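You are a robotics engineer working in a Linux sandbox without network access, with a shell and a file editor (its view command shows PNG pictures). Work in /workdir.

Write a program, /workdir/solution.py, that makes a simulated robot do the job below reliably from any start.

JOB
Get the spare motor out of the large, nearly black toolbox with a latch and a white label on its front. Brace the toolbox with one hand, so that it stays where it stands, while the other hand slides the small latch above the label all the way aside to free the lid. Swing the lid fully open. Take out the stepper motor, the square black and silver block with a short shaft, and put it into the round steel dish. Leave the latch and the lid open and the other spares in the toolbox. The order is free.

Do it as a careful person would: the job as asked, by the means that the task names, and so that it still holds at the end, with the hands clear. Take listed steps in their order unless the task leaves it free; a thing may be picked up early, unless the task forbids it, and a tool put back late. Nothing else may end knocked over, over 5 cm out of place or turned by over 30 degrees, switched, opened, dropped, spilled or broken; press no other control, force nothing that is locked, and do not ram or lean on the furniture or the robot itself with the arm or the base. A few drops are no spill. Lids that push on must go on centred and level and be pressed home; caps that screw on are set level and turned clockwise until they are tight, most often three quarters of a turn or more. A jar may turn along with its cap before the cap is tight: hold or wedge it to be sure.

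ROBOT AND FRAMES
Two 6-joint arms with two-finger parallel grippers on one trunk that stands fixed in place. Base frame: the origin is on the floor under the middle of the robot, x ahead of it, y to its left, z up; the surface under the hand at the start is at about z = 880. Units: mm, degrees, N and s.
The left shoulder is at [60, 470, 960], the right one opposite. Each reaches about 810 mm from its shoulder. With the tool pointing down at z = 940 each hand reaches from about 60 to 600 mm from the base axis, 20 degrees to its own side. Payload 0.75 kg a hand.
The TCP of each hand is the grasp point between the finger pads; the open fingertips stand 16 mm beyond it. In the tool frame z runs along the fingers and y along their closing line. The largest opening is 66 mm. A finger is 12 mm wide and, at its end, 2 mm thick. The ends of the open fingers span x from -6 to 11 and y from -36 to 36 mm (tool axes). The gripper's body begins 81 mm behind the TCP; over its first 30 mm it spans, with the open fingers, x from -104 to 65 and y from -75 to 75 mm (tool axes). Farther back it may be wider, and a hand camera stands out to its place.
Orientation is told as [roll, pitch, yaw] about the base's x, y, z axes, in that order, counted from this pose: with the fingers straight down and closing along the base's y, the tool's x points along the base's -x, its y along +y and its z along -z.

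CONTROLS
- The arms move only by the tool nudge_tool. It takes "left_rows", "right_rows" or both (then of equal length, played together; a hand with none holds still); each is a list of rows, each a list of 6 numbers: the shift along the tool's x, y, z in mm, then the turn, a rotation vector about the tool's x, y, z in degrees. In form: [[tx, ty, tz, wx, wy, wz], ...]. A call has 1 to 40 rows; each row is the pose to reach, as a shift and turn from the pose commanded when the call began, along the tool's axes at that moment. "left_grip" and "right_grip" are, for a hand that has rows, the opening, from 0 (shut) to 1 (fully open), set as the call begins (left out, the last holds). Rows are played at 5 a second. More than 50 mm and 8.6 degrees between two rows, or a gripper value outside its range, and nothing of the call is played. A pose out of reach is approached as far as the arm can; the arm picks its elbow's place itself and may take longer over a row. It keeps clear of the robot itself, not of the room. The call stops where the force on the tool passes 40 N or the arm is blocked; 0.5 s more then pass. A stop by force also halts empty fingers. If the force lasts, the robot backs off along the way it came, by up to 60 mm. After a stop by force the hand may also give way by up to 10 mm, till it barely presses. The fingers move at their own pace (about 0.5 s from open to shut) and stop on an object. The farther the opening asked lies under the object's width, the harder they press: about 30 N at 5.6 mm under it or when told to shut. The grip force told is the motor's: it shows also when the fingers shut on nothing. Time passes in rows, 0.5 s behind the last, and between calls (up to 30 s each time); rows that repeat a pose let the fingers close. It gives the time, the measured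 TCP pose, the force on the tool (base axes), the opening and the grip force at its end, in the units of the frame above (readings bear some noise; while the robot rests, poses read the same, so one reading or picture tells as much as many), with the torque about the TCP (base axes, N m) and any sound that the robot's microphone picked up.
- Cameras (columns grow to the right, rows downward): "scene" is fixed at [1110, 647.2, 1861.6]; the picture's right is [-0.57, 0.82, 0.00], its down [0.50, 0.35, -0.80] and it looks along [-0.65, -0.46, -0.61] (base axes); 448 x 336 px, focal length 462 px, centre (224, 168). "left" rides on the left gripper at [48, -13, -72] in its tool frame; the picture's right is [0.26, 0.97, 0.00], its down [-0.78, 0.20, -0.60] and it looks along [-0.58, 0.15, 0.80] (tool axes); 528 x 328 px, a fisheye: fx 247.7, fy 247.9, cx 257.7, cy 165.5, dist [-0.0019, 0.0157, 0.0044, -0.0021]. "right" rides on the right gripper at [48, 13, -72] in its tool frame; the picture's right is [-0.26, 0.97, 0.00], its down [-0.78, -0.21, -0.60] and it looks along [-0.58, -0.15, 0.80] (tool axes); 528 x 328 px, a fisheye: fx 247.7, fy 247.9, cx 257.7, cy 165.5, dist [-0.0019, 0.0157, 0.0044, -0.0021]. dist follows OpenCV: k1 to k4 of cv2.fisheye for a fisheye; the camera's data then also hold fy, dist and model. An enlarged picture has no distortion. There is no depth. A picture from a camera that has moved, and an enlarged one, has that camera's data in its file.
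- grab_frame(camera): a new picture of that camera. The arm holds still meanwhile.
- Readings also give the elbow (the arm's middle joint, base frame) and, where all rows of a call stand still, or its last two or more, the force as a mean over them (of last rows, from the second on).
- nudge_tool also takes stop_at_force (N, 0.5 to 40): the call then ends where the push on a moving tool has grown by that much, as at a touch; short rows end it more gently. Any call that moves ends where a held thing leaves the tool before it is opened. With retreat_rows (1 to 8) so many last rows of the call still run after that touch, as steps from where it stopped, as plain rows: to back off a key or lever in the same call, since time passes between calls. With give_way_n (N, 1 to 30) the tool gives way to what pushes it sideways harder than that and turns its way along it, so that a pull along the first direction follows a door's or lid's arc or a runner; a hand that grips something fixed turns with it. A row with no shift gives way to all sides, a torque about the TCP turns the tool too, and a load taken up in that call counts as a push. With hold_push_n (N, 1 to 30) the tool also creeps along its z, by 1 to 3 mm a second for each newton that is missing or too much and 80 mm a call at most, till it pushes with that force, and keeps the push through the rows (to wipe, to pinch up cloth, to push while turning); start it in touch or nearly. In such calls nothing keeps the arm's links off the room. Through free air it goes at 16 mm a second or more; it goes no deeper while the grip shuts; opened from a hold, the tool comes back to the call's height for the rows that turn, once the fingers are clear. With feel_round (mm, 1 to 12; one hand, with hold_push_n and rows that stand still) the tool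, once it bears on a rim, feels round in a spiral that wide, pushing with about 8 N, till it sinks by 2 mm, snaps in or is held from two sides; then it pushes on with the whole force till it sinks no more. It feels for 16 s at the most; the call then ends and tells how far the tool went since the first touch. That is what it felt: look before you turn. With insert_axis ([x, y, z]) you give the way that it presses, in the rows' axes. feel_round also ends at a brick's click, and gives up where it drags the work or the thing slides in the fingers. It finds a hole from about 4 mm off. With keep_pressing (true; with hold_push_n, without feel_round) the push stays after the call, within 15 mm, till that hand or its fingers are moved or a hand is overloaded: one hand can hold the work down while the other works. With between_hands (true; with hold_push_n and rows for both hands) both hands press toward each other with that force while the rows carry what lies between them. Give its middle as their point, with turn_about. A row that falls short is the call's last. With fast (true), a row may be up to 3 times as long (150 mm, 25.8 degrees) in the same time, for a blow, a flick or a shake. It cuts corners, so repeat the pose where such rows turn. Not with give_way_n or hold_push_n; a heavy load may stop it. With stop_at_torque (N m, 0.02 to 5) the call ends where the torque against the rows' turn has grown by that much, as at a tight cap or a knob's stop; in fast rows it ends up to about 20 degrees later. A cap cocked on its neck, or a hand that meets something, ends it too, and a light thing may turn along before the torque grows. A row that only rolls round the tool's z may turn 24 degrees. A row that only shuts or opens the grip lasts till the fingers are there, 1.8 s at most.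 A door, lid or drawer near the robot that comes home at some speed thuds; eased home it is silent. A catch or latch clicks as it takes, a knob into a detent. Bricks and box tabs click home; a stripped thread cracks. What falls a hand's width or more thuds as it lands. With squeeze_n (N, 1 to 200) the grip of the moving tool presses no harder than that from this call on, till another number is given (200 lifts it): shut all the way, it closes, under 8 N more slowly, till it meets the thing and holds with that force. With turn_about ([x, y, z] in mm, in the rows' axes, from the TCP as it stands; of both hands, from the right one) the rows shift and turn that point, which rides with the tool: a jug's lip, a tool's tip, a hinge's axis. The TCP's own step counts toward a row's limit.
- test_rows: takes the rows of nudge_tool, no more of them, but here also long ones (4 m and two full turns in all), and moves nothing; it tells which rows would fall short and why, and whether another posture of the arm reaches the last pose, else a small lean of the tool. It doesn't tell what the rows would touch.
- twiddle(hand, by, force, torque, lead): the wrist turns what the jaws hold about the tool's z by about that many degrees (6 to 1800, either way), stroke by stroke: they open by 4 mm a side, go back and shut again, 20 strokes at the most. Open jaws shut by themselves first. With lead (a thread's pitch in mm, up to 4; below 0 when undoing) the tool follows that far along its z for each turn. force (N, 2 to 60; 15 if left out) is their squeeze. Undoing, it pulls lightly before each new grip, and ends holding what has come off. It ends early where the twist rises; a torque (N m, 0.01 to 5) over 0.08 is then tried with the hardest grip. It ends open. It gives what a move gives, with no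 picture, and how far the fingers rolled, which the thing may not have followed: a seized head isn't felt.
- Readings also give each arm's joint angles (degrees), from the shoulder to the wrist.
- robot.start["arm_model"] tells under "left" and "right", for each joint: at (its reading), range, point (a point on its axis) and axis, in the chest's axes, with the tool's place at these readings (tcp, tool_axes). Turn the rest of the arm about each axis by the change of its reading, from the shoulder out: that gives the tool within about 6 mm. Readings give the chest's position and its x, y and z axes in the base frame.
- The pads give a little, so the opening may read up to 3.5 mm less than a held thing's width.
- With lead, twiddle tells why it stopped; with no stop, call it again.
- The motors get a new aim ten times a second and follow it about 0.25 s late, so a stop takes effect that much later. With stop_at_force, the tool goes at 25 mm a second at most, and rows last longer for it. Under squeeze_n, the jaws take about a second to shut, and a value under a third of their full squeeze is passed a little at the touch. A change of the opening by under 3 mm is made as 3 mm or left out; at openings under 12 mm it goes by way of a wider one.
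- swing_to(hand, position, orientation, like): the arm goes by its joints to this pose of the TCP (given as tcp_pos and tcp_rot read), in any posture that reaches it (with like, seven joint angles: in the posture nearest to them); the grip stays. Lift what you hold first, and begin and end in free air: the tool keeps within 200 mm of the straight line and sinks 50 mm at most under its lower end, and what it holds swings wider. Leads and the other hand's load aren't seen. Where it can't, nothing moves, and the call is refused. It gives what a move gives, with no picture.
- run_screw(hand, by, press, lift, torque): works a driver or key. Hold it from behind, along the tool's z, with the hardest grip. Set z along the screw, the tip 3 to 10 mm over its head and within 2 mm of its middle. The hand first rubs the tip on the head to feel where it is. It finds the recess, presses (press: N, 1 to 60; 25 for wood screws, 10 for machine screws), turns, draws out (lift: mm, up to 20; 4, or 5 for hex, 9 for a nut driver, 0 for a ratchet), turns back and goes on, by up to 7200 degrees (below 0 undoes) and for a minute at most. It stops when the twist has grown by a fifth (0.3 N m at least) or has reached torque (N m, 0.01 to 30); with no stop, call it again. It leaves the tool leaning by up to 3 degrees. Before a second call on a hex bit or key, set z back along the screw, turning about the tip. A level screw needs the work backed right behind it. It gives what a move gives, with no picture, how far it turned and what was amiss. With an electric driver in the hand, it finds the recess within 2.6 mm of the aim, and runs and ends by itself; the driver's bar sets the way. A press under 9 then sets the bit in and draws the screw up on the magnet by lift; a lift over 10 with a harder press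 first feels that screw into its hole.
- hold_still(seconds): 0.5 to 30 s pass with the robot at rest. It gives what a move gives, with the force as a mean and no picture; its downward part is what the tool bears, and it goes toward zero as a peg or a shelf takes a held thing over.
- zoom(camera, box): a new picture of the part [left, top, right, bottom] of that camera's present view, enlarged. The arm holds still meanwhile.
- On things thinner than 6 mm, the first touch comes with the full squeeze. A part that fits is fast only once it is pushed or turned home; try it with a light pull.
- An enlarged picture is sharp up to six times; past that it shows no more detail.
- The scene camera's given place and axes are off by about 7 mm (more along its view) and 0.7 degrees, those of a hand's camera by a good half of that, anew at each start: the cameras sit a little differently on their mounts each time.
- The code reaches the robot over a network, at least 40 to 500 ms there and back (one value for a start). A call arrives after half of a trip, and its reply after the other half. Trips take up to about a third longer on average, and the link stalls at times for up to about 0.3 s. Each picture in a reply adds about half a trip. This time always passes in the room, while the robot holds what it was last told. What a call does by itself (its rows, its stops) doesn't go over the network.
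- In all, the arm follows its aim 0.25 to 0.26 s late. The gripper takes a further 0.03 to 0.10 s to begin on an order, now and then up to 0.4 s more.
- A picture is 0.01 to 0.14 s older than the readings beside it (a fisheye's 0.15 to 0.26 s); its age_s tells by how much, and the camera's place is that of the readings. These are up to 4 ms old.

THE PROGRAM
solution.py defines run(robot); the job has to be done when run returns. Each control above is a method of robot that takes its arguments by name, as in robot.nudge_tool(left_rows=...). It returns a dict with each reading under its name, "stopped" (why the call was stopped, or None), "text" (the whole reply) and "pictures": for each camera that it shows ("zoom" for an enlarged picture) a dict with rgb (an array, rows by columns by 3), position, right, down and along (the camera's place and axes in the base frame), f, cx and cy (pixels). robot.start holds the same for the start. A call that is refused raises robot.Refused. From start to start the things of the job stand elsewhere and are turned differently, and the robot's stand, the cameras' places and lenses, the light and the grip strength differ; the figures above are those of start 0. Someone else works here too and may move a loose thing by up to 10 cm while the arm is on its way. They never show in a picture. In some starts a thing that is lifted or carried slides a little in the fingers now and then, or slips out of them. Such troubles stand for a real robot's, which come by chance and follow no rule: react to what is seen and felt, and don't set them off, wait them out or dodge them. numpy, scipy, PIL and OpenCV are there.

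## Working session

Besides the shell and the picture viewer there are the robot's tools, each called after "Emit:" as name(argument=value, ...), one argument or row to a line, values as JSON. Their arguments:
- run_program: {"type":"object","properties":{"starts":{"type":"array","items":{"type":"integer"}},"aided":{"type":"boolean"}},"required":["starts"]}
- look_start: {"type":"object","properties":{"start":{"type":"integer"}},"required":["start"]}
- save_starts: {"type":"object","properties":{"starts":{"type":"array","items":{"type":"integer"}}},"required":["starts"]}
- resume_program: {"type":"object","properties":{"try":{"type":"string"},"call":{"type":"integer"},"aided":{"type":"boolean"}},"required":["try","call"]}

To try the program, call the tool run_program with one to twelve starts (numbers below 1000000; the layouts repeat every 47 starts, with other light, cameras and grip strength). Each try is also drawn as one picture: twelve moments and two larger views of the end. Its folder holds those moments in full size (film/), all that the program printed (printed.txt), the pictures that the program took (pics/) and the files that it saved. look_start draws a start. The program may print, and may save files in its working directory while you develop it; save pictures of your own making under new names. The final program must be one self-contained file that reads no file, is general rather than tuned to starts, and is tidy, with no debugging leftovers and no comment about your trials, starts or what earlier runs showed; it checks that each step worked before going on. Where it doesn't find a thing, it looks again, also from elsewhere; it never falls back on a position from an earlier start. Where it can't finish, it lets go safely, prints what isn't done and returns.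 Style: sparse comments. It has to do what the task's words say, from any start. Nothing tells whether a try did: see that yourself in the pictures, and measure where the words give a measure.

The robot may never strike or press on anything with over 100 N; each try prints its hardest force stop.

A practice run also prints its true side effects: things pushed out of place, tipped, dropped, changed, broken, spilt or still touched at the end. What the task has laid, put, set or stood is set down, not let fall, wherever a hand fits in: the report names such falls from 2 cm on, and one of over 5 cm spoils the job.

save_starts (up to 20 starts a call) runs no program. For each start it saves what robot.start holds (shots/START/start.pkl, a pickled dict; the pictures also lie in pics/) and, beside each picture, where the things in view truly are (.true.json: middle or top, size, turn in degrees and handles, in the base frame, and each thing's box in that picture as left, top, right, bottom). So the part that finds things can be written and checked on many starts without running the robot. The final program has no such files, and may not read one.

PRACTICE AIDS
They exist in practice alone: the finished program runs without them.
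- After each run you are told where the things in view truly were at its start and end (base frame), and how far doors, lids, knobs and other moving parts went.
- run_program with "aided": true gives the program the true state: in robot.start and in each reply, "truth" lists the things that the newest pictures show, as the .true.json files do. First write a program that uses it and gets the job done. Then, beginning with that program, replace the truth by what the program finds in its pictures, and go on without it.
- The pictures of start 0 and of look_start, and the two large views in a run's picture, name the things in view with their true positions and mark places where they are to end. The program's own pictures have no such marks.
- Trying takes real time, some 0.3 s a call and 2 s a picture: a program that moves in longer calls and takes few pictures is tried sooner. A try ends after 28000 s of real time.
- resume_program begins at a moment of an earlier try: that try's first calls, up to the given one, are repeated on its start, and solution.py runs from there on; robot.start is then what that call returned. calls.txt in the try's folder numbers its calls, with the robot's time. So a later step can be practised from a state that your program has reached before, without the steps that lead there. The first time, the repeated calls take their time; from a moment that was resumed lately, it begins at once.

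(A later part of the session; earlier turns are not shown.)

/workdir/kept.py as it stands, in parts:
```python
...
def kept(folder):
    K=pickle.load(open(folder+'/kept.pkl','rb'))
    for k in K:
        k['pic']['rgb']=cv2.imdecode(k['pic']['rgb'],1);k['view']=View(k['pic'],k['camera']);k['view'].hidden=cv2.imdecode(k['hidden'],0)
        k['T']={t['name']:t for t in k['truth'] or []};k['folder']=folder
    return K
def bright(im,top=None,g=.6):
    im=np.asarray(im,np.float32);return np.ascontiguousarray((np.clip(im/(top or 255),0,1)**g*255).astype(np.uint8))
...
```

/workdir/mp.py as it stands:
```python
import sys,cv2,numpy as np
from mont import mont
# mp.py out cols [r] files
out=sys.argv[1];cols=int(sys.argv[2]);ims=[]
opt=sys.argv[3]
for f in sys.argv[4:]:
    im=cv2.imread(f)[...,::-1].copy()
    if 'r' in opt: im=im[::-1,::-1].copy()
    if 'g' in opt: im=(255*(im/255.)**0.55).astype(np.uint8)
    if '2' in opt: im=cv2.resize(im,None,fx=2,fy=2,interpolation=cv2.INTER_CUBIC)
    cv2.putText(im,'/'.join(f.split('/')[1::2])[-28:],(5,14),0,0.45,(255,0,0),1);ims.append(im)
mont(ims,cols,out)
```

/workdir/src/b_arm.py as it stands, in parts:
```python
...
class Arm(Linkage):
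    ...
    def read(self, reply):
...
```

```bash
cd /workdir && cat src/c_view.py src/d_hand.py
```

```text
# ---------------------------------------------------------------- pictures

def camera_pose(picture):
    axes = np.column_stack([picture["right"], picture["down"], picture["along"]])
    return pose(Rotation.from_matrix(axes).as_matrix(), picture["position"])


def pixel(picture, points):
    """Where points in the camera's own frame fall in its whole picture, fisheye or not."""
    p = np.asarray(points, float)
    off = np.hypot(p[..., 0], p[..., 1]) + 1e-9
    scale = np.arctan2(off, p[..., 2]) / off if picture.get("model") == "fisheye" else 1 / np.maximum(p[..., 2], 1)
    return p[..., :2] * (picture["f"] * scale)[..., None] + (picture["cx"], picture["cy"])


def ramp(value, low, high):
    return np.clip((value - low) / (high - low), 0, 1)


class View:
    """A picture without distortion, and the pose of the camera that took it."""

    def __init__(self, picture, camera):
        self.rgb = np.asarray(picture["rgb"]).astype(np.float32)
        self.f, self.centre = picture["f"], np.array([picture["cx"], picture["cy"]]) - 0.5
        self.camera = camera
        self.size = np.array(self.rgb.shape[1::-1])
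        self.light = cv2.GaussianBlur(self.rgb.mean(2), (0, 0), 0.8)
        self.tone = np.log(self.light + 12)
        soft = cv2.GaussianBlur(self.rgb, (0, 0), 1.2) + 8
        self.warmth = np.log(soft[..., 0] / soft[..., 2])
        self.hidden = np.zeros(self.light.shape, np.uint8)

    def project(self, points):
        p = (np.asarray(points, float) - self.camera[:3, 3]) @ self.camera[:3, :3]
        return self.centre + self.f * p[..., :2] / np.maximum(p[..., 2:], 1)

    def rays(self, uv):
        d = (np.asarray(uv, float) - self.centre) / self.f
        return np.concatenate([d, np.ones_like(d[..., :1])], -1) @ self.camera[:3, :3].T

    def on_level(self, uv, height):
        d = self.rays(uv)
        return self.camera[:3, 3] + d * (height - self.camera[2, 3]) / d[..., 2:]

    def scale(self, point):
        """Pixels to a millimetre at this point."""
        return self.f / max((point - self.camera[:3, 3]) @ self.camera[:3, 2], 1)

    def sample(self, image, uv):
        flat = np.asarray(uv, np.float32).reshape(-1, 2)
        padded = np.resize(flat, (-(-len(flat) // 1024), 1024, 2))
        values = cv2.remap(image, padded, None, cv2.INTER_LINEAR, borderMode=cv2.BORDER_REPLICATE)
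        return values.ravel()[:len(flat)].reshape(np.shape(uv)[:-1])

    def at(self, image, points, unseen):
        """What an image of this view holds at points in the room."""
        uv = self.project(points)
        return np.where(self.shows(uv), self.sample(image, uv), unseen)

    def against_wood(self):
        """Tone and warmth, counted from those of the bare table: the warm, bright part of the picture."""
        seen = self.hidden == 0
        tone, warmth = self.tone[seen], self.warmth[seen]
        bright = tone > np.percentile(tone, 97) - 0.6
        bare = bright & (warmth >= np.percentile(warmth[bright], 85) - 0.12)
        return self.tone - np.median(tone[bare]), self.warmth - np.median(warmth[bare])

    def woody(self):
        tone, warmth = self.against_wood
        return ramp(warmth, -0.2, -0.08) * ramp(tone, -0.8, -0.5)

    def glow(self):
        """Brightness, with what is greyer than wood toned down."""
        return self.light * np.exp(np.clip(self.against_wood[1], -0.4, 0))

    def shows(self, uv):
        return ((uv > 1) & (uv < self.size - 2)).all(-1) & (self.sample(self.hidden, uv) == 0)

    def hide(self, points, margin=0):
        """Leave out what lies behind the convex hull of these points."""
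        hull = cv2.convexHull(np.clip(self.project(points), -9000, 9000).round().astype(np.int32))
        cv2.fillConvexPoly(self.hidden, hull, 255)
        if margin:
            cv2.polylines(self.hidden, [hull], True, 255, 2 * int(margin))

    def normals(self, edges):
        """Picture points of model edges, and unit normals toward their brighter side."""
        uv = self.project(edges[:, 0])
        along = unit(self.project(edges[:, 0] + edges[:, 1]) - uv + 1e-9)
        normal = np.stack([-along[:, 1], along[:, 0]], -1)
        side = ((self.project(edges[:, 0] + edges[:, 2]) - uv) * normal).sum(-1)
        return uv, normal * np.where(side < 0, -1, 1)[:, None]

    def match(self, edges, reach, contrast, cue):
        """Look across each edge for a step up in the image named by cue; "relief" takes a step either way.
        Gives points, normals and which were found."""
        uv, normal = self.normals(edges)
        offsets = np.arange(-reach - 2, reach + 2.1, 0.5)
        lines = uv[:, None] + offsets[:, None] * normal[:, None]
        profile = self.sample(self.glow if cue == "glow" else self.light, lines)
        step = profile[:, 6:] - profile[:, :-6]
        step = np.abs(step) if cue == "relief" else step
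        offsets, rows = offsets[3:-3], np.arange(len(uv))
        relative = step / ((profile[:, 6:] + profile[:, :-6]) / 2 + 12)
        weight = self.shows(lines[:, 3:-3]) * (1 - 0.4 * (offsets / (reach + 1)) ** 2)
        k = 1 + np.argmax((np.sqrt(np.maximum(step, 0) * np.maximum(relative, 0)) * weight)[:, 1:-1], 1)
        a, b, c = step[rows, k - 1], step[rows, k], step[rows, k + 1]
        at = offsets[k] + 0.25 * np.clip((a - c) / np.minimum(a - 2 * b + c, -1e-6), -2, 2)
        found = (relative[rows, k] > contrast) & self.shows(uv) & (weight[rows, k] > 0)
        return uv + at[:, None] * normal, normal, found


def edge(a, b, brighter, count):
    """Samples of a straight edge: rows of point, direction and the way to its brighter side."""
    a, b = np.asarray(a, float), np.asarray(b, float)
    t = (np.arange(count) + 1.0)[:, None] / (count + 1)
    return np.stack([a + t * (b - a), np.tile(unit(b - a), (count, 1)), np.tile(unit(brighter), (count, 1))], 1)


def outline(points, counts):
    """Edges of a flat polygon that is brighter than what is around it."""
    middle = np.mean(points, 0)
    return np.concatenate([edge(a, b, middle - (a + b) / 2, n) for a, b, n in zip(points, np.roll(points, -1, 0), counts)])


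def circle(radius, height, count):
    out = np.array([heading(a) for a in np.linspace(0, 360, count, endpoint=False)])
    return np.stack([radius * out + height * Z, np.cross(Z, out), out], 1)


def cuboid_edges(low, high, spacing):
    """The twelve edges of a dark cuboid."""
    middle = np.add(low, high) / 2
    return np.concatenate([edge(a, b, np.sign((a + b) / 2 - middle), max(1, round(np.abs(b - a).max() / spacing)))
                           for a, b in itertools.combinations(corners(low, high), 2) if np.count_nonzero(a - b) == 1])


def moved(T, edges):
    out = edges @ T[:3, :3].T
    out[:, 0] += T[:3, 3]
    return out


def fit_edges(view, model, x, spread, reaches, contrast, within=1.5, cue="light"):
    """Fit the parameters of model(x) -> edges to the picture; spread is how far each may be from zero.
    Gives the parameters, and for each edge whether it shows and whether it lies on a step in the picture."""
    x, prior = np.array(x, float), np.diag(1 / np.square(spread))
    for reach in reaches:
        target, normal, found = view.match(model(x), max(2, round(reach)), contrast, cue)
        if found.sum() < 6:
            break

        def misses(x):
            return ((view.project(model(x)[:, 0]) - target) * normal).sum(1)[found]

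        for leeway in (0.9, 0.6, 0.4, 0.3):
            r = misses(x)
            J = np.stack([(misses(x + d) - r) / 0.01 for d in 0.01 * np.eye(len(x))], 1)
            w = 1 / (1 + (r / max(0.6, leeway * reach)) ** 2) ** 2 / max(1, reach / 3) ** 2
            x -= np.linalg.solve(J.T @ (w[:, None] * J) + prior, J.T @ (w * r) + prior @ x)
    edges = model(x)
    target, _, found = view.match(edges, round(2 * within), contrast, cue)
    uv = view.project(edges[:, 0])
    return x, view.shows(uv), found & (np.linalg.norm(target - uv, axis=1) < within)


def share(shown, good):
    return good.sum() / (shown.sum() + 0.3 * (~shown).sum() + 1)


def nudged(T, x):
    """A pose shifted by x[:3] and turned by x[3:] about its own origin."""
    return pose(turn(x[3:6]) @ T[:3, :3], T[:3, 3] + x[:3])


# ---------------------------------------------------------------- hands

TIP_X, TIP_Z = 3.75, 16.0
TIP = np.array([TIP_X, 0, TIP_Z])
HAND_PARTS = (((-22, -75, -103), (22, 75, -72)), ((-32, -75, -101), (32, 75, -88)), ((-110, -25, -140), (-35, 25, -96)),
              ((38, -23, -92), (65, 23, -72)), ((-35, -35, -215), (35, 35, -103)))
LINK_RADIUS = 40.0
PARKED = np.array([0, -19, 91, 0, 109, 0.0])


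def finger_section(back, side, opening=OPEN):
    """Corners of a finger's cross-section, so far behind its tip."""
    low, high = -1.3 - 0.339 * back, 8.8 + 0.205 * back + 0.4 * min(max(back - 50, 0), 20)
    inner, outer = opening / 2 + 0.09 * back, opening / 2 + min(1.6 + 0.424 * back, 27)
    return np.array([[x, side * y, TIP_Z - back] for x, y in ((low, inner), (high, inner), (high, outer), (low, outer))])


def finger_outline():
    parts = []
    for side in (-1, 1):
        tip, base = finger_section(0, side), finger_section(24, side)
        parts += [edge(tip[0], base[0], -X, 14), edge(tip[0], tip[1], Z, 10), edge(tip[2], base[2], X, 14)]
    return np.concatenate(parts)


def finger_hulls(opening):
    return [np.r_[finger_section(a, side, opening), finger_section(b, side, opening)]
            for side in (-1, 1) for a, b in ((0, 50), (50, 70), (70, 80))]


@functools.lru_cache(None)
def hand_points(opening):
    points = [finger_section(back, side, opening) for side in (-1, 1) for back in range(0, 89, 4)]
    for low, high in HAND_PARTS:
        lattice = grid(*(np.linspace(a, b, int((b - a) / 18) + 2) for a, b in zip(low, high)))
        points.append(lattice[((lattice == low) | (lattice == high)).any(1)])
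    return np.concatenate(points)


class Hand(Arm):
    """An arm with its gripper's shape and its camera."""

    def __init__(self, robot, name):
        super().__init__(robot, name)
        self.lens = robot.start["pictures"][name]
        self.camera = inv(self.reading) @ camera_pose(self.lens)
        self.calibrated, self.cargo = False, np.zeros((0, 3))
        free = np.zeros(self.lens["rgb"].shape[:2], np.uint8)
        free[1:-1, 20:-20] = 255
        for hull in finger_hulls(OPEN):
            between = np.concatenate([a + t * (hull - a) for a in hull for t in (0, 0.5)])
            cv2.fillConvexPoly(free, cv2.convexHull(pixel(self.lens, apply(inv(self.camera), between)).astype(np.int32)), 0)
        self.field = cv2.distanceTransform(free, cv2.DIST_L2, 3)

    def blocks(self, q=None):
        """The arm as obstacles."""
        elbow, wrist, T = self.links(self.q if q is None else q)
        T, r = self.as_true(T), LINK_RADIUS
        reach = self.opening / 2
        parts = [block(T, low, high) for low, high in HAND_PARTS]
        parts += [block(T, (-14, -reach - 16, -20), (16, reach + 16, 16)), block(T, (-28, -reach - 27, -72), (31, reach + 27, -20))]
        for a, b in ((self.shoulder, elbow), (elbow, wrist)):
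            along = unit(b - a)
            across = unit(np.cross(along, Z + 1e-3 * X))
            parts.append(block(pose(np.column_stack([along, across, np.cross(along, across)]), a), (-r, -r, -r), (310 + r, r, r)))
        return parts

    def clearance(self, q, obstacles, opening=None, behind=None):
        """Least distance from the obstacles and the table of the arm and its cargo, or of what lies behind the tips."""
        elbow, wrist, T = self.links(q)
        points = np.r_[hand_points(round(self.opening if opening is None else opening)), self.cargo]
        points = apply(self.as_true(T), points if behind is None else points[points[:, 2] < TIP_Z - behind])
        spine = elbow + np.linspace(0, 1, 9)[:, None] * (wrist - elbow)
        points, radius = np.r_[points, spine], np.r_[np.zeros(len(points)), np.full(len(spine), LINK_RADIUS)]
        return (np.minimum(distances(points, obstacles), points[:, 2] - TABLE) - radius).min()

    def room(self, poses, obstacles, opening=None, behind=None):
        return min(self.clearance(self.posture(T), obstacles, opening, behind) for T in poses)

    def swing(self, a, b, pace):
        """Joint positions from a to b, eased at both ends."""
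        far = sum(gap(self.fk(a + t * (b - a)), self.fk(a + (t + 0.25) * (b - a)))[0] for t in (0, 0.25, 0.5, 0.75))
        n = int(1.5 * max(far, 6 * np.abs(b - a).max()) / pace) + 2
        return [a + (b - a) * t * t * (3 - 2 * t) for t in np.arange(1, n + 1) / n]

    def travel(self, goal, obstacles, pace=40.0):
        """Go to a posture through free air, by way of raised ones if need be."""
        def raised(q, by):
            return q + by * np.array([0, -1, 0.25, 0, 0, 0])

        start = self.q
        ends = [self.clearance(q, obstacles) for q in (start, goal)]
        routes = [[raised(start, a)] * (a > 0) + [raised(goal, b)] * (b > 0)
                  for a, b in sorted(itertools.product((0, 12, 25, 45), repeat=2), key=sum)]
        routes += [[raised(start, a), PARKED, raised(goal, a)] for a in (12, 25)]
        for margin in (45, 30, 18):
            for route in routes:
                stops = [start, *route, goal]
                path = [q for a, b in zip(stops, stops[1:]) for q in self.swing(a, b, pace)]
                tips = np.array([self.fk(q)[:3, 3] for q in path])
                needed = np.minimum(margin, np.minimum(*(end - 2 + 0.2 * np.linalg.norm(tips - self.fk(q)[:3, 3], axis=1)
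                                                         for end, q in zip(ends, (start, goal)))))
                if all(self.clearance(q, obstacles) >= need for q, need in zip(path, needed)):
                    return self.drive(path)
        raise Failed(f"the {self.name} hand finds no free way")

    def hide_from(self, view):
        for frame, half in self.blocks():
            points = apply(inv(frame), corners(-half, half))
            if (apply(inv(view.camera), points)[:, 2] > 20).all():
                view.hide(points)

    def sees(self, tool, points):
        """How far inside the camera's free field, in pixels, the points lie with the tool at this pose."""
        uv = pixel(self.lens, apply(inv(tool @ self.camera), points))
        u, v = np.clip(uv, 0, np.array(self.field.shape[::-1]) - 1).astype(int).T
        return self.field[v, u].min()

    def look(self, points, margin=0.15, hide=True):
        """An enlarged picture of these points."""
        camera = self.tool @ self.camera
        uv = pixel(self.lens, apply(inv(camera), points))
        size = np.array(self.lens["rgb"].shape[1::-1])
        middle, half = (uv.max(0) + uv.min(0)) / 2, np.maximum(np.ptp(uv, axis=0) * (0.5 + margin), 44)
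        low = np.clip(middle - half, 0, size - 88)
        high = np.clip(middle + half, low + 88, size)
        reply = self.robot.zoom(camera=self.name, box=[float(v) for v in (*low, *high)])
        view = View(reply["pictures"]["zoom"], camera)
        for hull in finger_hulls(self.width) * hide:
            view.hide(apply(self.tool, hull), 3 + view.f / 150)
        if DEBUG: keep(self, view, reply)
        return view

    def look_around(self):
        return self.look(apply(self.tool @ self.camera, [[-200, -70, 100], [200, 70, 100]]), 0)

    def calibrate(self):
        """Find where the camera sits on its mount from the open fingertips, seen against the table."""
        outline = finger_outline()
        view = self.look(apply(self.tool, outline[:, 0]), 0.2, hide=False)
        view.camera = self.camera
        uv, normal = view.normals(outline)
        guesses = grid(range(-10, 11), range(-10, 11), range(-10, 11, 2)) @ self.camera[:3, :3].T
        uv = view.project(outline[::2, 0] - guesses[:, None])
        step = view.sample(view.tone, uv + 4 * normal[::2]) - view.sample(view.tone, uv - 4 * normal[::2])
        start = np.r_[guesses[np.clip(step, -0.3, 0.6).sum(1).argmax()], 0, 0, 0]
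        x, _, good = fit_edges(view, lambda x: moved(self.camera @ inv(nudged(self.camera, x)), outline),
                               start, [5, 5, 5, 0.1, 0.1, 0.1], (8, 4, 2), 0.3)
        if DEBUG: print('calib', self.name, x[:3].round(1), good.reshape(2, -1).mean(1))
        if good.reshape(2, -1).mean(1).min() > 0.85:
            self.camera, self.calibrated = nudged(self.camera, x), True
```

```bash
cd /workdir && cat src/e_things.py src/x1.py src/x2.py; cat kept.py lg.sh build.sh offl.py
```

```text
# ---------------------------------------------------------------- the toolbox (x along it, front toward -y)

BODY = ((-115, -63, 0), (115, 67, 88))
LID = ((-115, -63, 88), (115, 67, 105))
LID_OUTLINE = ((-115, -63, 88), (115, 67, 98))
FITTINGS = ((-86, -78, 73), (37, -63, 96))
HINGE = np.array([0, 69.6, 88])
LABEL = np.array([[-35, -63.2, 53.6], [35, -63.2, 53.6], [35, -63.2, 33.6], [-35, -63.2, 33.6]])
LATCH_HALF, LATCH_TRAVEL, LID_OPEN = 11.0, 26.0, 96.0
BENCH = grid(np.arange(180, 760, 12), np.arange(-450, 560, 12), [TABLE])
REVERSED = flat_pose(0, 4, 180, 0)


def near(T, reach, step=12):
    offsets = grid(np.arange(-reach, reach + 1, step), np.arange(-reach, reach + 1, step), [0])
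    return (*T[:2, 3], TABLE) + offsets[np.linalg.norm(offsets, axis=1) <= reach + step / 2]


def lid_pose(angle):
    return placed(turn(-angle * X), HINGE, HINGE)


def box_edges(lid, spacing):
    return np.r_[cuboid_edges(*BODY, spacing), moved(lid_pose(lid), cuboid_edges(*LID_OUTLINE, spacing))]


def box_corners(lid):
    return np.r_[corners(*BODY), apply(lid_pose(lid), corners(*LID))]


def silhouette(view, box, lid):
    edges = box_edges(lid, 9)
    solids = [block(np.eye(4), *BODY), block(lid_pose(lid), *LID_OUTLINE)]
    return edges[~blocked(apply(inv(box), view.camera[:3, 3]), edges[:, 0] + 1.5 * edges[:, 2], solids)]


def search_box(view, lid, places, yaws):
    """The likeliest poses of a dark shape like the toolbox, best first."""
    tone = view.against_wood[0]
    unlike = np.maximum(view.woody, ramp(tone, -0.3, 0))
    edges = box_edges(lid, 55) if lid else cuboid_edges(BODY[0], LID_OUTLINE[1], 45)
    core = grid(np.linspace(-90, 90, 5), (-38, 0, 42), (30, 70))
    places = places[view.at(unlike, places + 50 * Z, 0) < 0.8]
    found = []
    for yaw in yaws * bool(len(places)):
        R = turn(yaw * Z)
        inside, outside, middle = (view.at(unlike, places[:, None] + points @ R.T, unseen) for points, unseen in
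                                   ((edges[:, 0] - 11 * edges[:, 2], 0.1), (edges[:, 0] + 13 * edges[:, 2], 0), (core, 0.2)))
        score = (outside * (1 - inside)).mean(1) - 0.8 * inside.mean(1) - 0.5 * middle.mean(1)
        found += [(score[k], flat_pose(*places[k, :2], yaw)) for k in np.argsort(-score)[:3]]
    best = []
    for _, box in sorted(found, key=lambda item: -item[0]):
        if all(gap(box, other)[0] > 40 or abs(wrap(yaw_of(box) - yaw_of(other), 180)) > 25 for other in best):
            best.append(box)
    return best[:3]


def fit_box(view, box, lid):
    """Fit the toolbox's outline. Gives the share of the outline that is seen and fits, and the pose."""
    middle = pose(p=(0, 0, 60))
    start, x, scale = box @ middle, np.zeros(6), view.scale(box[:3, 3])
    for reaches in ((28, 20), (14, 9), (6, 4)):
        edges = moved(inv(middle), silhouette(view, nudged(start, x) @ inv(middle), lid))
        x, shown, good = fit_edges(view, lambda x: moved(nudged(start, x), edges), x, [40, 40, 20, 1.2, 1.2, 10],
                                   scale * np.array(reaches), 0.18, max(1.5, 3 * scale), "glow")
    return share(shown, good), nudged(start, x) @ inv(middle)


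def find_box(view, lid, places, yaws):
    fits = [fit_box(view, box, lid) for box in search_box(view, lid, places, list(yaws))]
    return max(fits, key=lambda fit: fit[0], default=(0.0, None))


def levelled(view, seen):
    """Turn the view's camera so that a thing seen in it stands level. Gives the thing's pose on the table."""
    fix = placed(turn(np.degrees(np.cross(seen[:3, 2], Z))), view.camera[:3, 3], view.camera[:3, 3])
    seen = fix @ seen
    view.camera = shifted(fix @ view.camera, (TABLE - seen[2, 3]) * Z)
    return flat_pose(*seen[:2, 3], yaw_of(seen))


def label_evidence(view, box):
    """Above zero where the label is seen in its place, below where it should be and is not."""
    middle = apply(box, LABEL.mean(0))
    on, beside = (view.at(view.tone, apply(box, grid(xs, [-63], (40, 44, 48))), np.nan)
                  for xs in (np.arange(-24, 25, 8), (-85, -70, -55, 55, 70, 85)))
    if unit(view.camera[:3, 3] - middle) @ -box[:3, 1] < 0.2 or np.isnan(on).mean() > 0.3 or np.isnan(beside).mean() > 0.6:
        return 0.0
    return np.nanpercentile(on, 70) - np.nanmedian(beside) - 0.55


def find_label(view, box):
    """The toolbox's pose as its label shows it, or None."""
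    want = view.project(apply(box, LABEL))
    area = cv2.contourArea(want.astype(np.float32))
    low, high = np.percentile(view.tone, [10, 99.5])
    quads = []
    for level in (0.3, 0.45, 0.6, 0.75, 0.88):
        bright = ((view.tone > low + level * (high - low)) & (view.hidden == 0)).astype(np.uint8)
        for contour in cv2.findContours(bright, cv2.RETR_LIST, cv2.CHAIN_APPROX_SIMPLE)[0]:
            hull = cv2.convexHull(contour)
            if len(hull) >= 4 and 0.4 * area < cv2.contourArea(contour) < 2.5 * area:
                quad = cv2.approxPolyN(hull, 4).reshape(-1, 2).astype(float)
                quads += [np.roll(q, k, 0) for q in (quad, quad[::-1]) for k in range(4) if len(q) == 4]
    quads.sort(key=lambda q: np.abs(q - q.mean(0) - want + want.mean(0)).mean())
    middle = LABEL.mean(0)
    label, shape = box @ pose(p=middle), LABEL - middle
    edges = outline(shape, (24, 12, 24, 12))
    for quad in quads[:4]:
        x = least_squares(lambda x: np.r_[(view.project(apply(nudged(label, x), shape)) - quad).ravel(), x[3:] / 3], np.zeros(6)).x
        x, _, good = fit_edges(view, lambda x: moved(nudged(label, x), edges), x, [200, 200, 200, 8, 8, 8], (6, 3, 2), 0.25)
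        if good.mean() > 0.85:
            return nudged(label, x) @ pose(p=-middle)
    return None


def latch_scores(view, box, offsets):
    def at(image, points):
        return view.at(image, apply(box, offsets[:, None, None] * X + points), np.nan)

    score = 0
    for x, y, low, high in ((-11, -73.5, 74, 94), (11, -73.5, 74, 94), (-11, -69.5, 78, 91), (-2.2, -73.5, 76, 90), (-2.2, -78.5, 76, 90),
                            (2.2, -78.5, 76, 90)):
        line = grid([x], [y], np.arange(low, high))
        aside = 1.5 * X / np.linalg.norm(np.diff(view.project(apply(box, [line[0], line[0] + X])), axis=0))
        score += np.minimum(np.abs(np.nan_to_num(at(view.tone, line + aside) - at(view.tone, line - aside)).mean(1)), 0.2)
    for z in (73, 94.5):
        line = grid(np.arange(-10, 11), [-73.5], [z])
        score += np.minimum(np.abs(np.nan_to_num(at(view.tone, line + 1.5 * Z) - at(view.tone, line - 1.5 * Z))), 0.25).mean(1)
    face = at(view.tone / 2 - 2 * view.warmth, np.r_[grid(np.arange(-10, 11), [-73.5], np.arange(75, 96, 2)), grid([-11], [-72, -71], np.arange(75, 95))])
    return score + np.nan_to_num(np.clip(face - np.nanmedian(face), -0.3, 0.3)).mean(1)


def latch_offset(view, box):
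    """How far the latch stands aside, from the edges of its paler, bluer plate and of its thumb ridge."""
    offsets = np.arange(-2, LATCH_TRAVEL + 3, 0.25)
    return offsets[latch_scores(view, box, offsets).argmax()]


# ---------------------------------------------------------------- the dish

DISH_RADIUS, DISH_HEIGHT = 75.0, 42.0


def find_dish(view, places):
    """A grey round thing with the dish's rim. Gives the share of the rim that fits, and the dish's place."""
    tone, warmth = view.against_wood
    steel = ramp(-warmth, 0.06, 0.22) * ramp(tone, -1.0, -0.6)
    inside = np.concatenate([circle(r, DISH_HEIGHT, n)[:, 0] for r, n in ((20, 6), (42, 12), (62, 18))])
    around = circle(DISH_RADIUS + 17, DISH_HEIGHT, 24)[:, 0]
    score = view.at(steel, places[:, None] + inside, 0.3).mean(1) - 1.3 * view.at(steel, places[:, None] + around, 0.2).mean(1)
    rim, fits = circle(DISH_RADIUS - 0.5, DISH_HEIGHT, 72), [(0.0, None)]
    for _ in range(3):
        place = places[score.argmax()]
        if score.max() < 0.25:
            break
        score[np.linalg.norm(places - place, axis=1) < 50] = 0
        start, scale = pose(p=place), view.scale(place)
        x, shown, good = fit_edges(view, lambda x: moved(nudged(start, x), rim), np.zeros(6), [40, 40, 6, 1, 1, 0.1],
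                                   scale * np.array([14, 8, 4, 2]), 0.08, max(1.5, 2.5 * scale), "relief")
        fits.append((share(shown, good), nudged(start, x)))
    return max(fits, key=lambda fit: fit[0])

DEBUG=True
LOG=[];KEPT=[];JOB=None;STAGE=['start']
np.set_printoptions(suppress=True,precision=2,linewidth=170)
def describe(R):
    z=R[:,2];az=math.degrees(math.atan2(z[1],z[0]));dip=math.degrees(math.asin(np.clip(-z[2],-1,1)))
    return round(az),round(dip),round(rotvec(aimed(az,dip).T@R)[2])
def log(h,reply):
    LOG.append((h.name,h.q,h.ik(h.aim,h.q),h.lead.copy(),h.force,reply[h.name+'_ft_torque'],reply['stopped']))
    if reply['stopped'] or 'short' in reply['text'] or reply.get('sound'): print('REPLY',reply['text'][:300].replace('\n',' '))
def keep(h,view,reply):
    KEPT.append(dict(stage=STAGE[0],hand=h.name if h else 'scene',pic=reply['pictures'].get('zoom') or reply['pictures']['scene'],camera=view.camera,hidden=view.hidden.copy(),tool=h.tool if h else None,reading=h.reading if h else None,width=h.width if h else None,truth=reply.get('truth'),box=JOB.box,dish=JOB.dish,lid=JOB.lid,qs=[k.q for k in JOB.hands]))
def stage(s): STAGE[0]=s;print('==',s)
def dump():
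    import pickle,zlib
    for k in KEPT:
        k['pic']=dict(k['pic']);k['pic']['rgb']=cv2.imencode('.png',np.asarray(k['pic']['rgb']))[1];k['hidden']=cv2.imencode('.png',k['hidden'])[1]
    pickle.dump(KEPT,open('kept.pkl','wb'));pickle.dump(LOG,open('log.pkl','wb'))
def run(robot):
    import io,contextlib,traceback
    buf=io.StringIO()
    with contextlib.redirect_stdout(buf):
        try: go(robot)
        except Exception as e: traceback.print_exc(file=buf);err=repr(e)
        else: err='ok'
        finally: dump()
    open('out.txt','w').write(buf.getvalue());print(err)
def known():
    T={}
    for k in KEPT: T.update({t['name']:t for t in k['truth'] or []})
    return T
def check(j):
    T=known();c=T['spares case'];print('SURVEY box err',(j.box[:2,3]-c['centre'][:2]).round(),round(wrap(yaw_of(j.box)-c['yaw'])),'dish',(j.dish[:2,3]-T['steel parts dish']['centre'][:2]).round(),'lid',j.lid,T['spares case lid']['now'])
def go(robot):
    global JOB
    j=JOB=Opener(robot)
    for h in j.hands: j.calibrate(h)
    stage('survey');j.survey([0]);check(j)
    j.slide_latch()
    j.open_lid()
    stage('survey2');j.survey([96,84,66,45,24,0]);check(j)
    stage('inside')
    pts=apply(j.box,corners((-112,-60,40),(-5,64,40)))
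    g,T=j.viewpoint(j.hands,pts,[((x/60)**2+(y/60)**2+((z-260)/100)**2,apply(j.box,[x-58,y,z])) for x in(-50,0,50) for y in(-90,-45,0) for z in(240,300)])
    print('view',g.name,describe(j.box[:3,:3].T@T[:3,:3]),apply(inv(j.box)@T,g.camera[:3,3]))
    j.park(j.other(g));j.go(g,T);g.look(pts,0.3)
    m=known().get('stepper motor')
    if m: g.look(np.array([m['centre']]),0)
import pickle,cv2,numpy as np,glob,re
exec(open('/workdir/solution.py').read())
DEBUG=False
def kept(folder):
    K=pickle.load(open(folder+'/kept.pkl','rb'))
    for k in K:
        k['pic']['rgb']=cv2.imdecode(k['pic']['rgb'],1);k['view']=View(k['pic'],k['camera']);k['view'].hidden=cv2.imdecode(k['hidden'],0)
        k['T']={t['name']:t for t in k['truth'] or []};k['folder']=folder
    return K
def bright(im,top=None,g=.6):
    im=np.asarray(im,np.float32);return np.ascontiguousarray((np.clip(im/(top or 255),0,1)**g*255).astype(np.uint8))
def draw(im,view,pts,col=(255,0,0),s=1,r=1):
    for u in view.project(np.reshape(pts,(-1,3))):
        if np.abs(u).max()<5000: cv2.circle(im,tuple(((u+.5)*s*16-8).round().astype(int)),r*16,col,-1,cv2.LINE_AA,4)
    return im
from mont import mont
# lg.sh run start from to
sed -n "${3:-1},${4:-200}p" runs/$1_start$2/out.txt | grep -v '^  *File\|^ *[~^]*$' | sed 's/  */ /g; s/\[ /[/g; s/ \]/]/g; s/np.float64//g; s/array//g' | cut -c1-110
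cd /workdir; cat src/[a-h]_*.py src/x1.py src/x2.py > solution.py
import sys,time
exec(open('/workdir/solution.py').read())
from truthlib import *
class R: pass
DEBUG=False
def job(s,cls=None):
    r=R();r.start=start(s);j=(cls or Opener)(r);T=truth(s);c=T['spares case']
    j.box=flat_pose(*c['centre'][:2],c['yaw']);j.dish=flat_pose(*T['steel parts dish']['centre'][:2],0);return j
ORDER=sorted(range(47),key=lambda s:wrap(truth(s)['spares case']['yaw']+90))
if __name__=='__main__':
  for s in map(int,sys.argv[1:]) if sys.argv[1:] else ORDER:
    j=job(s);t=time.time();o='%2d '%s
    try:
        h,Rl,b,Rb,sp=j.plan_latch();o+='%s%s e%.1f|%s%s e%.1f'%(h.name[0],describe(Rl)[:2],h.effort(j.latch_poses(Rl)),describe(Rb)[:2],sp[:2].astype(int),b.effort(j.brace_poses(Rb,sp)))
    except Failed as e: o+=str(e)
    try:
        h,Rl,x=j.plan_lid();o+='|%s%s e%.1f'%(h.name[0],describe(Rl),h.effort(j.lid_poses(Rl,x)))
    except Failed as e: o+=str(e)
    print(o.replace(', ',' '))
  print([[round(awkward(h.posture(placed(aimed(a*h.side,62),h.camera[:3,3],(x,30-y*h.side,1300)))),1) for h in j.hands] for x,y,a in LOOKOUTS])
```

```bash
cd /workdir && cat src/g_job.py
```

```text
# ---------------------------------------------------------------- the bench

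LOOKOUTS = ((250, 270, 45), (200, 340, 30), (250, 230, 62), (330, 330, 50))  # camera x, y to its own side, azimuth


class Lost(Failed):
    pass


def tight(room, least, ample):
    return math.inf if room < least else 4 * max(0.0, (ample - room) / (ample - least)) ** 2


class Bench:
    """Both hands, and what is known of the things before them."""

    def __init__(self, robot):
        self.robot = robot
        self.hands = self.right, self.left = Hand(robot, "right"), Hand(robot, "left")
        self.box = self.dish = None
        self.lid, self.setbacks, self.views = 0.0, 0, []
        self.chance = np.random.default_rng(0)

    def other(self, hand):
        return self.left if hand is self.right else self.right

    def box_blocks(self):
        if self.box is None:
            return []
        return [block(self.box, *BODY), block(self.box, *FITTINGS), block(self.box @ lid_pose(self.lid), *LID)]

    def dish_blocks(self):
        if self.dish is None:
            return []
        r = DISH_RADIUS
        return [block(self.dish @ pose(turn(a * Z)), (-r, -r / 2, 0), (r, r / 2, DISH_HEIGHT)) for a in (0, 45, 90, 135)]

    def obstacles(self, hand):
        return self.box_blocks() + self.dish_blocks() + self.other(hand).blocks()

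    def cheapest(self, options, extra, what):
        """Of (cost, plan) pairs, the plan whose cost and further cost, dearer to reckon, sum least.
        After setbacks the costs are shaken, so that another way gets its turn."""
        shake = 0.7 * max(0, self.setbacks - 1)
        best = (math.inf, None)
        for cost, plan in sorted(((cost + shake * self.chance.random(), plan) for cost, plan in options), key=lambda option: option[0]):
            if cost >= best[0]:
                break
            best = min(best, (cost + extra(plan), plan), key=lambda option: option[0])
        if DEBUG: print('plan', what, round(best[0], 1))
        if best[1] is None:
            raise Failed(f"found no way {what}")
        return best[1]

    def go(self, hand, target, pace=40.0):
        goal = hand.posture(target)
        if goal is None:
            raise Failed(f"the {hand.name} hand cannot reach")
        hand.travel(goal, self.obstacles(hand), pace)

    def park(self, hand):
        if np.abs(hand.q - PARKED).max() > 5:
            hand.travel(PARKED, self.obstacles(hand))

    def look(self, hand, points, margin):
        view = hand.look(points, margin)
        self.other(hand).hide_from(view)
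        return view

    def scene_view(self):
        reply = self.robot.grab_frame(camera="scene")
        view = View(reply["pictures"]["scene"], camera_pose(reply["pictures"]["scene"]))
        for hand in self.hands:
            hand.hide_from(view)
        if DEBUG: keep(None, view, reply)
        return view

    def anchor(self, hand, view, known, seen):
        """Take the hand's true pose from where it sees a thing whose pose is known."""
        tool = known @ inv(seen) @ hand.tool
        far, angle = gap(tool, hand.reading)
        if DEBUG: print('  anchor', hand.name, (tool - hand.tool)[:3, 3].round(1), rotvec(tool[:3, :3] @ hand.tool[:3, :3].T).round(1), round(far), round(angle))
        if far > 60 or angle > 14:
            raise Lost("a thing is no longer where it was")
        hand.locate(tool)
        view.camera = hand.tool @ hand.camera

    def calibrate(self, hand):
        for change in (0, 22, -22):
            if not hand.calibrated:
                if change:
                    hand.travel(PARKED + (change, 0, 0, 0, 0, 0), self.obstacles(hand))
                hand.calibrate()

    # ---- finding the toolbox and the dish

    def sight_box(self, view, hand, lids):
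        """The toolbox as one camera has it: share of its outline that fits, pose, lid angle, best view."""
        if self.box is None or lids == [0]:
            places, yaws = BENCH, range(0, 180, 8)
        else:
            places, yaws = near(self.box, 150), yaw_of(self.box) + np.arange(-40, 41, 8)
        quality, box, lid = max(((*find_box(view, lid, places, yaws), lid) for lid in lids), key=lambda fit: fit[0])
        if quality > 0.45 and hand:
            view = self.look(hand, apply(box, box_corners(lid)), 0.15)
            quality, box, lid = max(((*fit_box(view, box, a), a) for a in lids if abs(a - lid) < 25), key=lambda fit: fit[0])
        if DEBUG: print('  sight', hand and hand.name, round(quality, 2), lid, box is not None and (box[:3, 3].round(), round(yaw_of(box))))
        return quality, box, lid, view

    def settle_box(self, sightings):
        quality, best, lid, _ = max(sightings, key=lambda sighting: sighting[0])
        if quality < 0.65:
            return False
        boxes, label = [], 0.0
        for quality, box, _, view in sightings:
            if quality > 0.6 and gap(box, best)[0] < 80 and abs(wrap(yaw_of(box) - yaw_of(best), 180)) < 15:
                box = levelled(view, box if box[:3, 0] @ best[:3, 0] > 0 else box @ REVERSED)
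                boxes.append(box)
                label += label_evidence(view, box) - label_evidence(view, box @ REVERSED)
        box = functools.reduce(lambda a, b: blend(a, b, 0.5), boxes)
        if DEBUG: print('  label', round(label, 1), len(boxes))
        if lid == 0 and abs(label) < 0.4:
            return False
        self.box, self.lid = box @ REVERSED if lid == 0 and label < 0 else box, lid
        return True

    def sight_dish(self, view, hand):
        quality, dish = find_dish(view, BENCH[distances(BENCH, self.box_blocks()) > 45])
        if quality > 0.3 and hand:
            view = self.look(hand, apply(dish, circle(DISH_RADIUS, DISH_HEIGHT, 8)[:, 0]), 0.5)
            view.hide(apply(self.box, corners(BODY[0], LID[1])))
            quality, dish = find_dish(view, near(dish, 40, 6))
        if DEBUG: print('  dish', hand and hand.name, round(quality, 2), dish is not None and dish[:3, 3].round())
        return quality, dish

    def survey(self, lids):
        """Find the toolbox, with its lid at one of these angles, and the dish."""
        for x, y, azimuth in LOOKOUTS:
            for hand in self.hands:
                hand.locate(hand.reading)
                hand.opening = OPEN
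                self.go(hand, placed(aimed(azimuth * hand.side, 62), hand.camera[:3, 3], (x, 30 - y * hand.side, 1300)))
            self.views = [(hand.look_around(), hand) for hand in self.hands]
            sightings = [self.sight_box(view, hand, lids) for view, hand in self.views]
            if not self.settle_box(sightings) and not self.settle_box(sightings + [self.sight_box(self.scene_view(), None, lids)]):
                continue
            dishes = [self.sight_dish(view, hand) for view, hand in self.views]
            if max(quality for quality, _ in dishes) < 0.7:
                dishes.append(self.sight_dish(self.scene_view(), None))
            quality, dish = max(dishes, key=lambda fit: fit[0])
            if quality > 0.6:
                self.dish = flat_pose(*np.mean([d[:2, 3] for q, d in dishes if q > 0.55 and gap(d, dish)[0] < 70], 0), 0)
                return
        raise Failed("did not find both the toolbox and the dish")

    def viewpoint(self, hands, points, eyes):
        """A hand and its pose from which these points show; eyes are (cost, place of the camera)."""
        options = []
        for hand, (cost, eye) in itertools.product(hands, eyes):
            for aside, dip, roll in itertools.product((-40, 0, 40), (30, 45, 60, 75, 90), range(-135, 136, 45)):
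                T = placed(aimed(hand.bearing(eye) + aside, dip, roll), hand.camera[:3, 3], eye)
                effort = hand.effort([T])
                if effort < math.inf:
                    options.append((cost + effort + tight(hand.sees(T, points), 2, 30) + (roll / 150) ** 2 + (aside / 80) ** 2, (hand, T)))
        things = self.box_blocks() + self.dish_blocks()
        return self.cheapest(options, lambda plan: tight(plan[0].room([plan[1]], things), 35, 70), "to get a view")


# ---------------------------------------------------------------- latch and lid

LATCH_TIP = np.array([-1.3, OPEN / 2, TIP_Z])
LATCH_LINE = np.array([0, -68.0, 79.0])
BRACE_FORCE = 14.0


class Brace:
    """A hand that presses on the lid and meets a push from the side."""

    def __init__(self, hand):
        self.hand, self.rest, self.press, self.counter = hand, hand.q, 0.0, np.zeros(3)

    def apply(self):
        while True:
            try:
                return self.hand.drive([self.rest] * 2, self.hand.give(self.rest, TIP) @ (self.counter - self.press * Z))
            except Stopped:
                self.press -= 3
                if self.press < 5:
                    raise

    def bear_down(self):
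        for self.press in (0.45 * BRACE_FORCE, 0.8 * BRACE_FORCE, BRACE_FORCE):
            self.apply()
            if DEBUG: print('   bear', self.press, self.hand.force, self.drift().round(1))
            self.rest = self.hand.q

    def drift(self):
        return apply(self.hand.fk(self.hand.q), TIP) - apply(self.hand.fk(self.rest), TIP)

    def meet(self, push, direction):
        counter = -direction * np.clip(0.6 * push + 0.9 * max(0.0, self.drift() @ direction - 0.7), 0, 12) * (push > 0)
        if np.linalg.norm(counter - self.counter) > 1.0:
            self.counter = counter
            self.apply()


class Opener(Bench):
    def at(self, R, tool_point, box_point):
        return self.box @ placed(R, tool_point, box_point)

    def facing(self, R, box_point, distance, aside=0.0):
        """A pose that has this point of the toolbox in the camera's free field."""
        return self.at(R, np.array([48 - 0.24 * distance, aside, distance - 72]), box_point)

    def fix_on_label(self, hand, margin=0.35):
        view = hand.look(apply(self.box, np.r_[LABEL, corners((-14, -74, 73), (40, -63, 96))]), margin)
        seen = find_label(view, self.box)
        if seen is None:
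            raise Lost("the label is not where it was")
        self.anchor(hand, view, self.box, seen)
        return view

    def fix_on_outline(self, hand):
        view = self.look(hand, apply(self.box, box_corners(self.lid)), 0.25)
        quality, seen = find_box(view, self.lid, near(self.box, 60, 10), yaw_of(self.box) + np.arange(-12, 13, 4))
        if DEBUG: print('  outline', round(quality, 2))
        if quality < 0.5:
            raise Lost("the toolbox is not where it was")
        self.anchor(hand, view, self.box, seen)

    # ---- latch

    def on_latch(self, R, x, out=0.0):
        return self.at(R, LATCH_TIP, LATCH_LINE + (x, -out, 0))

    def latch_poses(self, R):
        return [self.facing(R, (5, -63, 48), 215), self.facing(R, (12, -66, 60), 150), self.on_latch(R, -28), self.on_latch(R, 18)]

    def brace_poses(self, R, spot):
        return [self.facing(R, (spot[0] / 3, 0, 70), 310), *(self.at(R, TIP, spot + off) for off in (25 * Z - 30 * R[:, 2], 0, -12 * Z))]

    def brace_options(self, hand):
        options = []
        for x, y in itertools.product((-102, -75, -50, -25, 0, 25, 50, 75, 102), (-42, -20, 0, 25, 51)):
            spot = np.array([x, y, LID[1][2]])
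            straight = hand.bearing(apply(self.box, spot)) - yaw_of(self.box)
            for aside, dip in itertools.product((-32, -16, 0, 16, 32), (12, 20, 28, 36, 45, 55, 65)):
                R = aimed(straight + aside, dip)
                cost = hand.effort(self.brace_poses(R, spot))
                cost += (x / 120) ** 2 + ((y + 42) / 55) ** 2 + (aside / 45) ** 2 + ((dip - 58) / 30) ** 2
                options.append((cost, (R, spot)))
        return [option for option in options if option[0] < math.inf]

    def plan_latch(self):
        braces = {hand: self.brace_options(hand) for hand in self.hands}
        options = []
        for hand, azimuth, dip in itertools.product(self.hands, range(29, 87, 7), (18, 25, 31, 37, 44)):
            R = aimed(azimuth, dip)
            cost = hand.effort(self.latch_poses(R)) + ((azimuth - 76) / 25) ** 2 + ((dip - 37) / 12) ** 2
            options.append((cost + min((cost for cost, _ in braces[self.other(hand)]), default=math.inf), (hand, R)))
        hand, R = self.cheapest(options, lambda plan: tight(plan[0].room(self.latch_poses(plan[1]), self.dish_blocks(), OPEN), 10, 35),
                                "to the latch")
        brace = self.other(hand)
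        busy = self.dish_blocks() + [b for T in self.latch_poses(R) for b in hand.blocks(hand.posture(T))]

        def crowding(plan):
            poses = self.brace_poses(*plan)
            return tight(brace.room(poses[:3], busy, 0), 18, 45) + tight(brace.room(poses[2:3], self.box_blocks(), 0, behind=70), 8, 24)

        return hand, R, brace, *self.cheapest(braces[brace], crowding, "to brace the toolbox")

    def push_latch(self, hand, R, brace, offset):
        """Push in short steps, harder as needed, until the latch is at its end; the bracing hand pushes back."""
        along, start = self.box[:3, 0], offset - LATCH_HALF
        hand.move(self.on_latch(R, start - 19, 14))
        hand.settle(self.on_latch(R, start - 17, 1.5), 2.0, 6)
        for back in (13, 9, 5):
            hand.move(self.on_latch(R, start - back, 0.5), pace=5)
        idle = hand.felt(LATCH_TIP, along)
        place, push, sliding, stuck = apply(inv(self.box) @ hand.tool, LATCH_TIP), 0.0, [], 0
        if DEBUG: print('  latch start', place.round(1), round(idle, 1))
        for _ in range(45):
            hand.move(self.on_latch(R, place[0] + 2.2), pace=20, load=hand.give(hand.q, LATCH_TIP) @ along * (push + 0.3))
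            before, place = place, apply(inv(self.box) @ hand.tool, LATCH_TIP)
            push = max(0.1, hand.felt(LATCH_TIP, along) - idle)
            brace.meet(push, along)
            if DEBUG: print('  latch', place.round(1), round(push, 1), hand.force, 'brace', round(brace.drift() @ along, 1), round(-brace.counter @ along, 1))
            stuck = stuck + 1 if place[0] - before[0] < 0.7 else 0
            if not stuck and place[0] > start + 5:
                sliding.append(push)
            beyond = place[0] - brace.drift() @ along - (LATCH_TRAVEL - LATCH_HALF)
            if beyond > -2.5 and stuck >= 2 and push > np.median(sliding or [0]) + 1.2 or beyond > 6 or push > 20:
                break
        for left in (0.6, 0.25):
            hand.move(self.on_latch(R, place[0] - 1), pace=20, load=hand.give(hand.q, LATCH_TIP) @ along * push * left)
            brace.meet(push * left * (left > 0.5), along)
        hand.move(self.on_latch(R, place[0] - 9, 1), self.on_latch(R, place[0] - 14, 25), pace=6)

    def slide_latch(self):
        hand, R, helper, helper_R, spot = self.plan_latch()
        if DEBUG: stage('latch'); print('latch', hand.name, describe(R), 'brace', describe(helper_R), spot)
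        far, close = self.latch_poses(R)[:2]
        lookout, above, on_lid, _ = self.brace_poses(helper_R, spot)
        self.go(helper, lookout)
        self.go(hand, far)
        self.fix_on_label(hand, 0.6)
        self.fix_on_outline(helper)
        hand.move(close)
        offset = latch_offset(self.fix_on_label(hand), self.box)
        helper.opening = 0.0
        helper.move(above)
        try:
            if not helper.touch_down(on_lid, 16):
                raise Lost("the bracing hand did not meet the lid")
            brace = Brace(helper)
            brace.bear_down()
            for _ in range(3):
                offset = latch_offset(self.fix_on_label(hand), self.box)
                if DEBUG: print('  offset', offset); stage('latched')
                if offset > LATCH_TRAVEL - 1.3:
                    break
                try:
                    self.push_latch(hand, R, brace, offset)
                finally:
                    brace.meet(0.0, X)
                    hand.move(close)
            else:
                offset = latch_offset(self.fix_on_label(hand), self.box)
        finally:
            helper.drive([helper.q] * 2, 0)
            helper.move(shifted(helper.tool, 15 * Z), above, pace=10)
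            hand.move(far)
        helper.opening = OPEN
        self.park(helper)
        if offset < LATCH_TRAVEL - 2.5:
            raise Failed("the latch is not all the way aside")

    # ---- lid

    def under_lid(self, R, angle, lid_point):
        """A pose with the lower fingertip, by its corner nearest to the toolbox, at a point of the lid."""
        tip = np.array([TIP_X + 5 * np.clip(R[1, 0] / 0.15, -1, 1), -np.sign(R[2, 1]) * OPEN / 2, TIP_Z])
        return self.at(R, tip, apply(lid_pose(angle), lid_point))

    def lid_poses(self, R, x):
        aside, label = -np.sign(R[2, 1]) * OPEN / 2, LABEL.mean(0)
        return [self.facing(R, label, 215, 1.8 * aside), self.facing(R, label, 150, 1.4 * aside), self.under_lid(R, 0, (x, -64, 82)),
                *(self.under_lid(R, angle, (x, -45, z)) for angle, z in ((22, 78), (60, 88), (LID_OPEN + 2, 88)))]

    def plan_lid(self):
        options = []
        for hand, azimuth, dip, roll, x in itertools.product(self.hands, range(34, 147, 8), (8, 14, 20, 26), (-90, 90), (-48, -60, -72)):
            R = aimed(azimuth, dip, roll)
            cost = hand.effort(self.lid_poses(R, x)) + ((azimuth - 90) / 30) ** 2 + ((dip - 18) / 10) ** 2 + ((x + 56) / 20) ** 2
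            options.append((cost, (hand, R, x)))
        return self.cheapest(options, lambda plan: tight(plan[0].room(self.lid_poses(*plan[1:])[:3], self.dish_blocks(), OPEN), 8, 30),
                             "to the lid's lip")

    def open_lid(self):
        """Raise the lid by its lip, then reach under it and push it over to its stop."""
        hand, R, x = self.plan_lid()
        if DEBUG: stage('lid'); print('lid', hand.name, describe(R), x)
        far, close = self.lid_poses(R, x)[:2]
        self.park(self.other(hand))
        self.go(hand, far)
        self.fix_on_label(hand, 0.6)
        hand.move(close)
        self.fix_on_label(hand)

        def at(angle, y, z):
            return self.under_lid(R, angle, (x, y, z))

        start = max(self.lid - 6, 0)
        try:
            hand.move(at(start, -92, 82))
            if start < 20:
                hand.settle(at(start, -73, 82), pace=8)
                hand.settle(at(start, -64, 82), pace=4)
                hand.move(*[at(angle, -64, 90) for angle in np.arange(start, 25, 2)], pace=4, load=0)
                hand.move(at(24, -66, 76), pace=6)
                start = 22
            hand.move(at(start, -45, 78), pace=6)
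            hand.move(*[at(angle, -45, 88) for angle in np.arange(start + 2, 90, 3)], pace=7)
            hand.move(*[at(angle, -45, 88) for angle in (90, 92, 94, LID_OPEN, LID_OPEN + 1.5)], pace=3, load=0)
            if DEBUG: print('   lid end', apply(inv(self.box @ lid_pose(96)) @ hand.tool @ inv(at(96, -45, 88)) @ self.box @ lid_pose(96), (x, -45, 88)).round(1))
            self.lid = LID_OPEN
        finally:
            hand.move(shifted(hand.tool, -20 * self.box[:3, 1]), shifted(hand.tool, -70 * self.box[:3, 1]), pace=10)
```

```bash
cd /workdir && cat > t4.py <<'E'
exec(open('kept.py').read())
ims=[]
for s in (21,46):
    K=[k for k in kept('runs/015_start%d'%s) if k['stage']=='inside']
    for k in K:
        ims.append(bright(k['view'].rgb,None,.6));print(s,k['view'].rgb.shape,k['view'].f, [ (n,t['centre'],t.get('size'),t.get('yaw')) for n,t in k['T'].items()] if k is K[0] else '')
        cv2.imwrite('v/i%d.png'%len(ims),ims[-1][...,::-1])
E
python3 t4.py; cat mont.py; python3 mp.py v/a.png 2 "" v/i1.png v/i2.png v/i3.png v/i4.png
```

```text
21 (528, 528, 3) 492.2 [('spares case', [415.0, -7.0, 924.0], [230.0, 134.0, 88.0], 176.0), ('spares case latch', [394.0, 65.0, 965.0], None, None), ('spares case lid', [409.0, -93.0, 1034.0], None, None), ('stepper motor', [499.0, 7.0, 912.0], [35.0, 35.0, 58.0], -178.0), ('steel parts dish', [303.0, 271.0, 901.0], [150.0, 146.0, 42.0], -139.0), ('small blower housing', [447.0, 11.0, 888.0], [31.0, 31.0, 10.0], 168.0), ('belt idler', [502.0, -53.0, 887.0], [18.0, 18.0, 8.0], 176.0), ('blue test cube', [722.0, 48.0, 890.0], [20.0, 20.0, 20.0], -90.0), ('frame corner', [551.0, 257.0, 889.0], [120.0, 78.0, 19.0], -90.0), ('white test cube', [738.0, 90.0, 890.0], [20.0, 20.0, 20.0], -65.0), ('orange test cube', [725.0, 135.0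, 890.0], [20.0, 20.0, 20.0], -40.0), ('braided cable', [784.0, -117.0, 931.0], None, None), ('power bank', [782.0, -102.0, 904.0], [104.0, 66.0, 48.0], -90.0)]
21 (528, 528, 3) 1405.0 
46 (528, 528, 3) 444.2 [('spares case', [585.0, -105.0, 924.0], [230.0, 134.0, 88.0], -67.0), ('spares case latch', [530.0, -156.0, 965.0], None, None), ('spares case lid', [664.0, -71.0, 1034.0], None, None), ('stepper motor', [533.0, -36.0, 912.0], [35.0, 35.0, 58.0], -61.0), ('steel parts dish', [403.0, 129.0, 901.0], [150.0, 146.0, 42.0], 11.0), ('small blower housing', [553.0, -84.0, 888.0], [31.0, 31.0, 10.0], -75.0), ('belt idler', [585.0, -6.0, 887.0], [18.0, 18.0, 8.0], -67.0), ('blue test cube', [772.0, -52.0, 890.0], [20.0, 20.0, 20.0], -90.0), ('white test cube', [788.0, -10.0, 890.0], [20.0, 20.0, 20.0], -65.0), ('orange test cube', [775.0, 35.0, 890.0], [20.0, 20.0, 20.0], -40.0), ('braided cable', [834.0, -217.0, 931.0], None, None), ('power bank', [832.0, -202.0, 904.0], [104.0, 66.0, 48.0], -90.0), ('glass wash jar', [590.0, 470.0, 925.0], [78.0, 78.0, 90.0], -90.0), ('side camera', [928.0, -285.0, 1162.0], None, None)]
46 (528, 528, 3) 795.2 
import sys,pickle,numpy as np,cv2
def mont(ims,cols,out):
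    h=max(i.shape[0] for i in ims);w=max(i.shape[1] for i in ims)
    rows=(len(ims)+cols-1)//cols
    M=np.zeros((rows*h,cols*w,3),np.uint8)
    for k,i in enumerate(ims):
        M[k//cols*h:k//cols*h+i.shape[0],k%cols*w:k%cols*w+i.shape[1]]=i
    cv2.imwrite(out,M[...,::-1])
if __name__=='__main__':
    cam=sys.argv[1];ims=[]
    for s in sys.argv[3:]:
        d=pickle.load(open(f'shots/{s}/start.pkl','rb'))
        im=d['pictures'][cam]['rgb'].copy();cv2.putText(im,s,(5,20),0,0.7,(255,0,0),2);ims.append(im)
    mont(ims,4,sys.argv[2])
```

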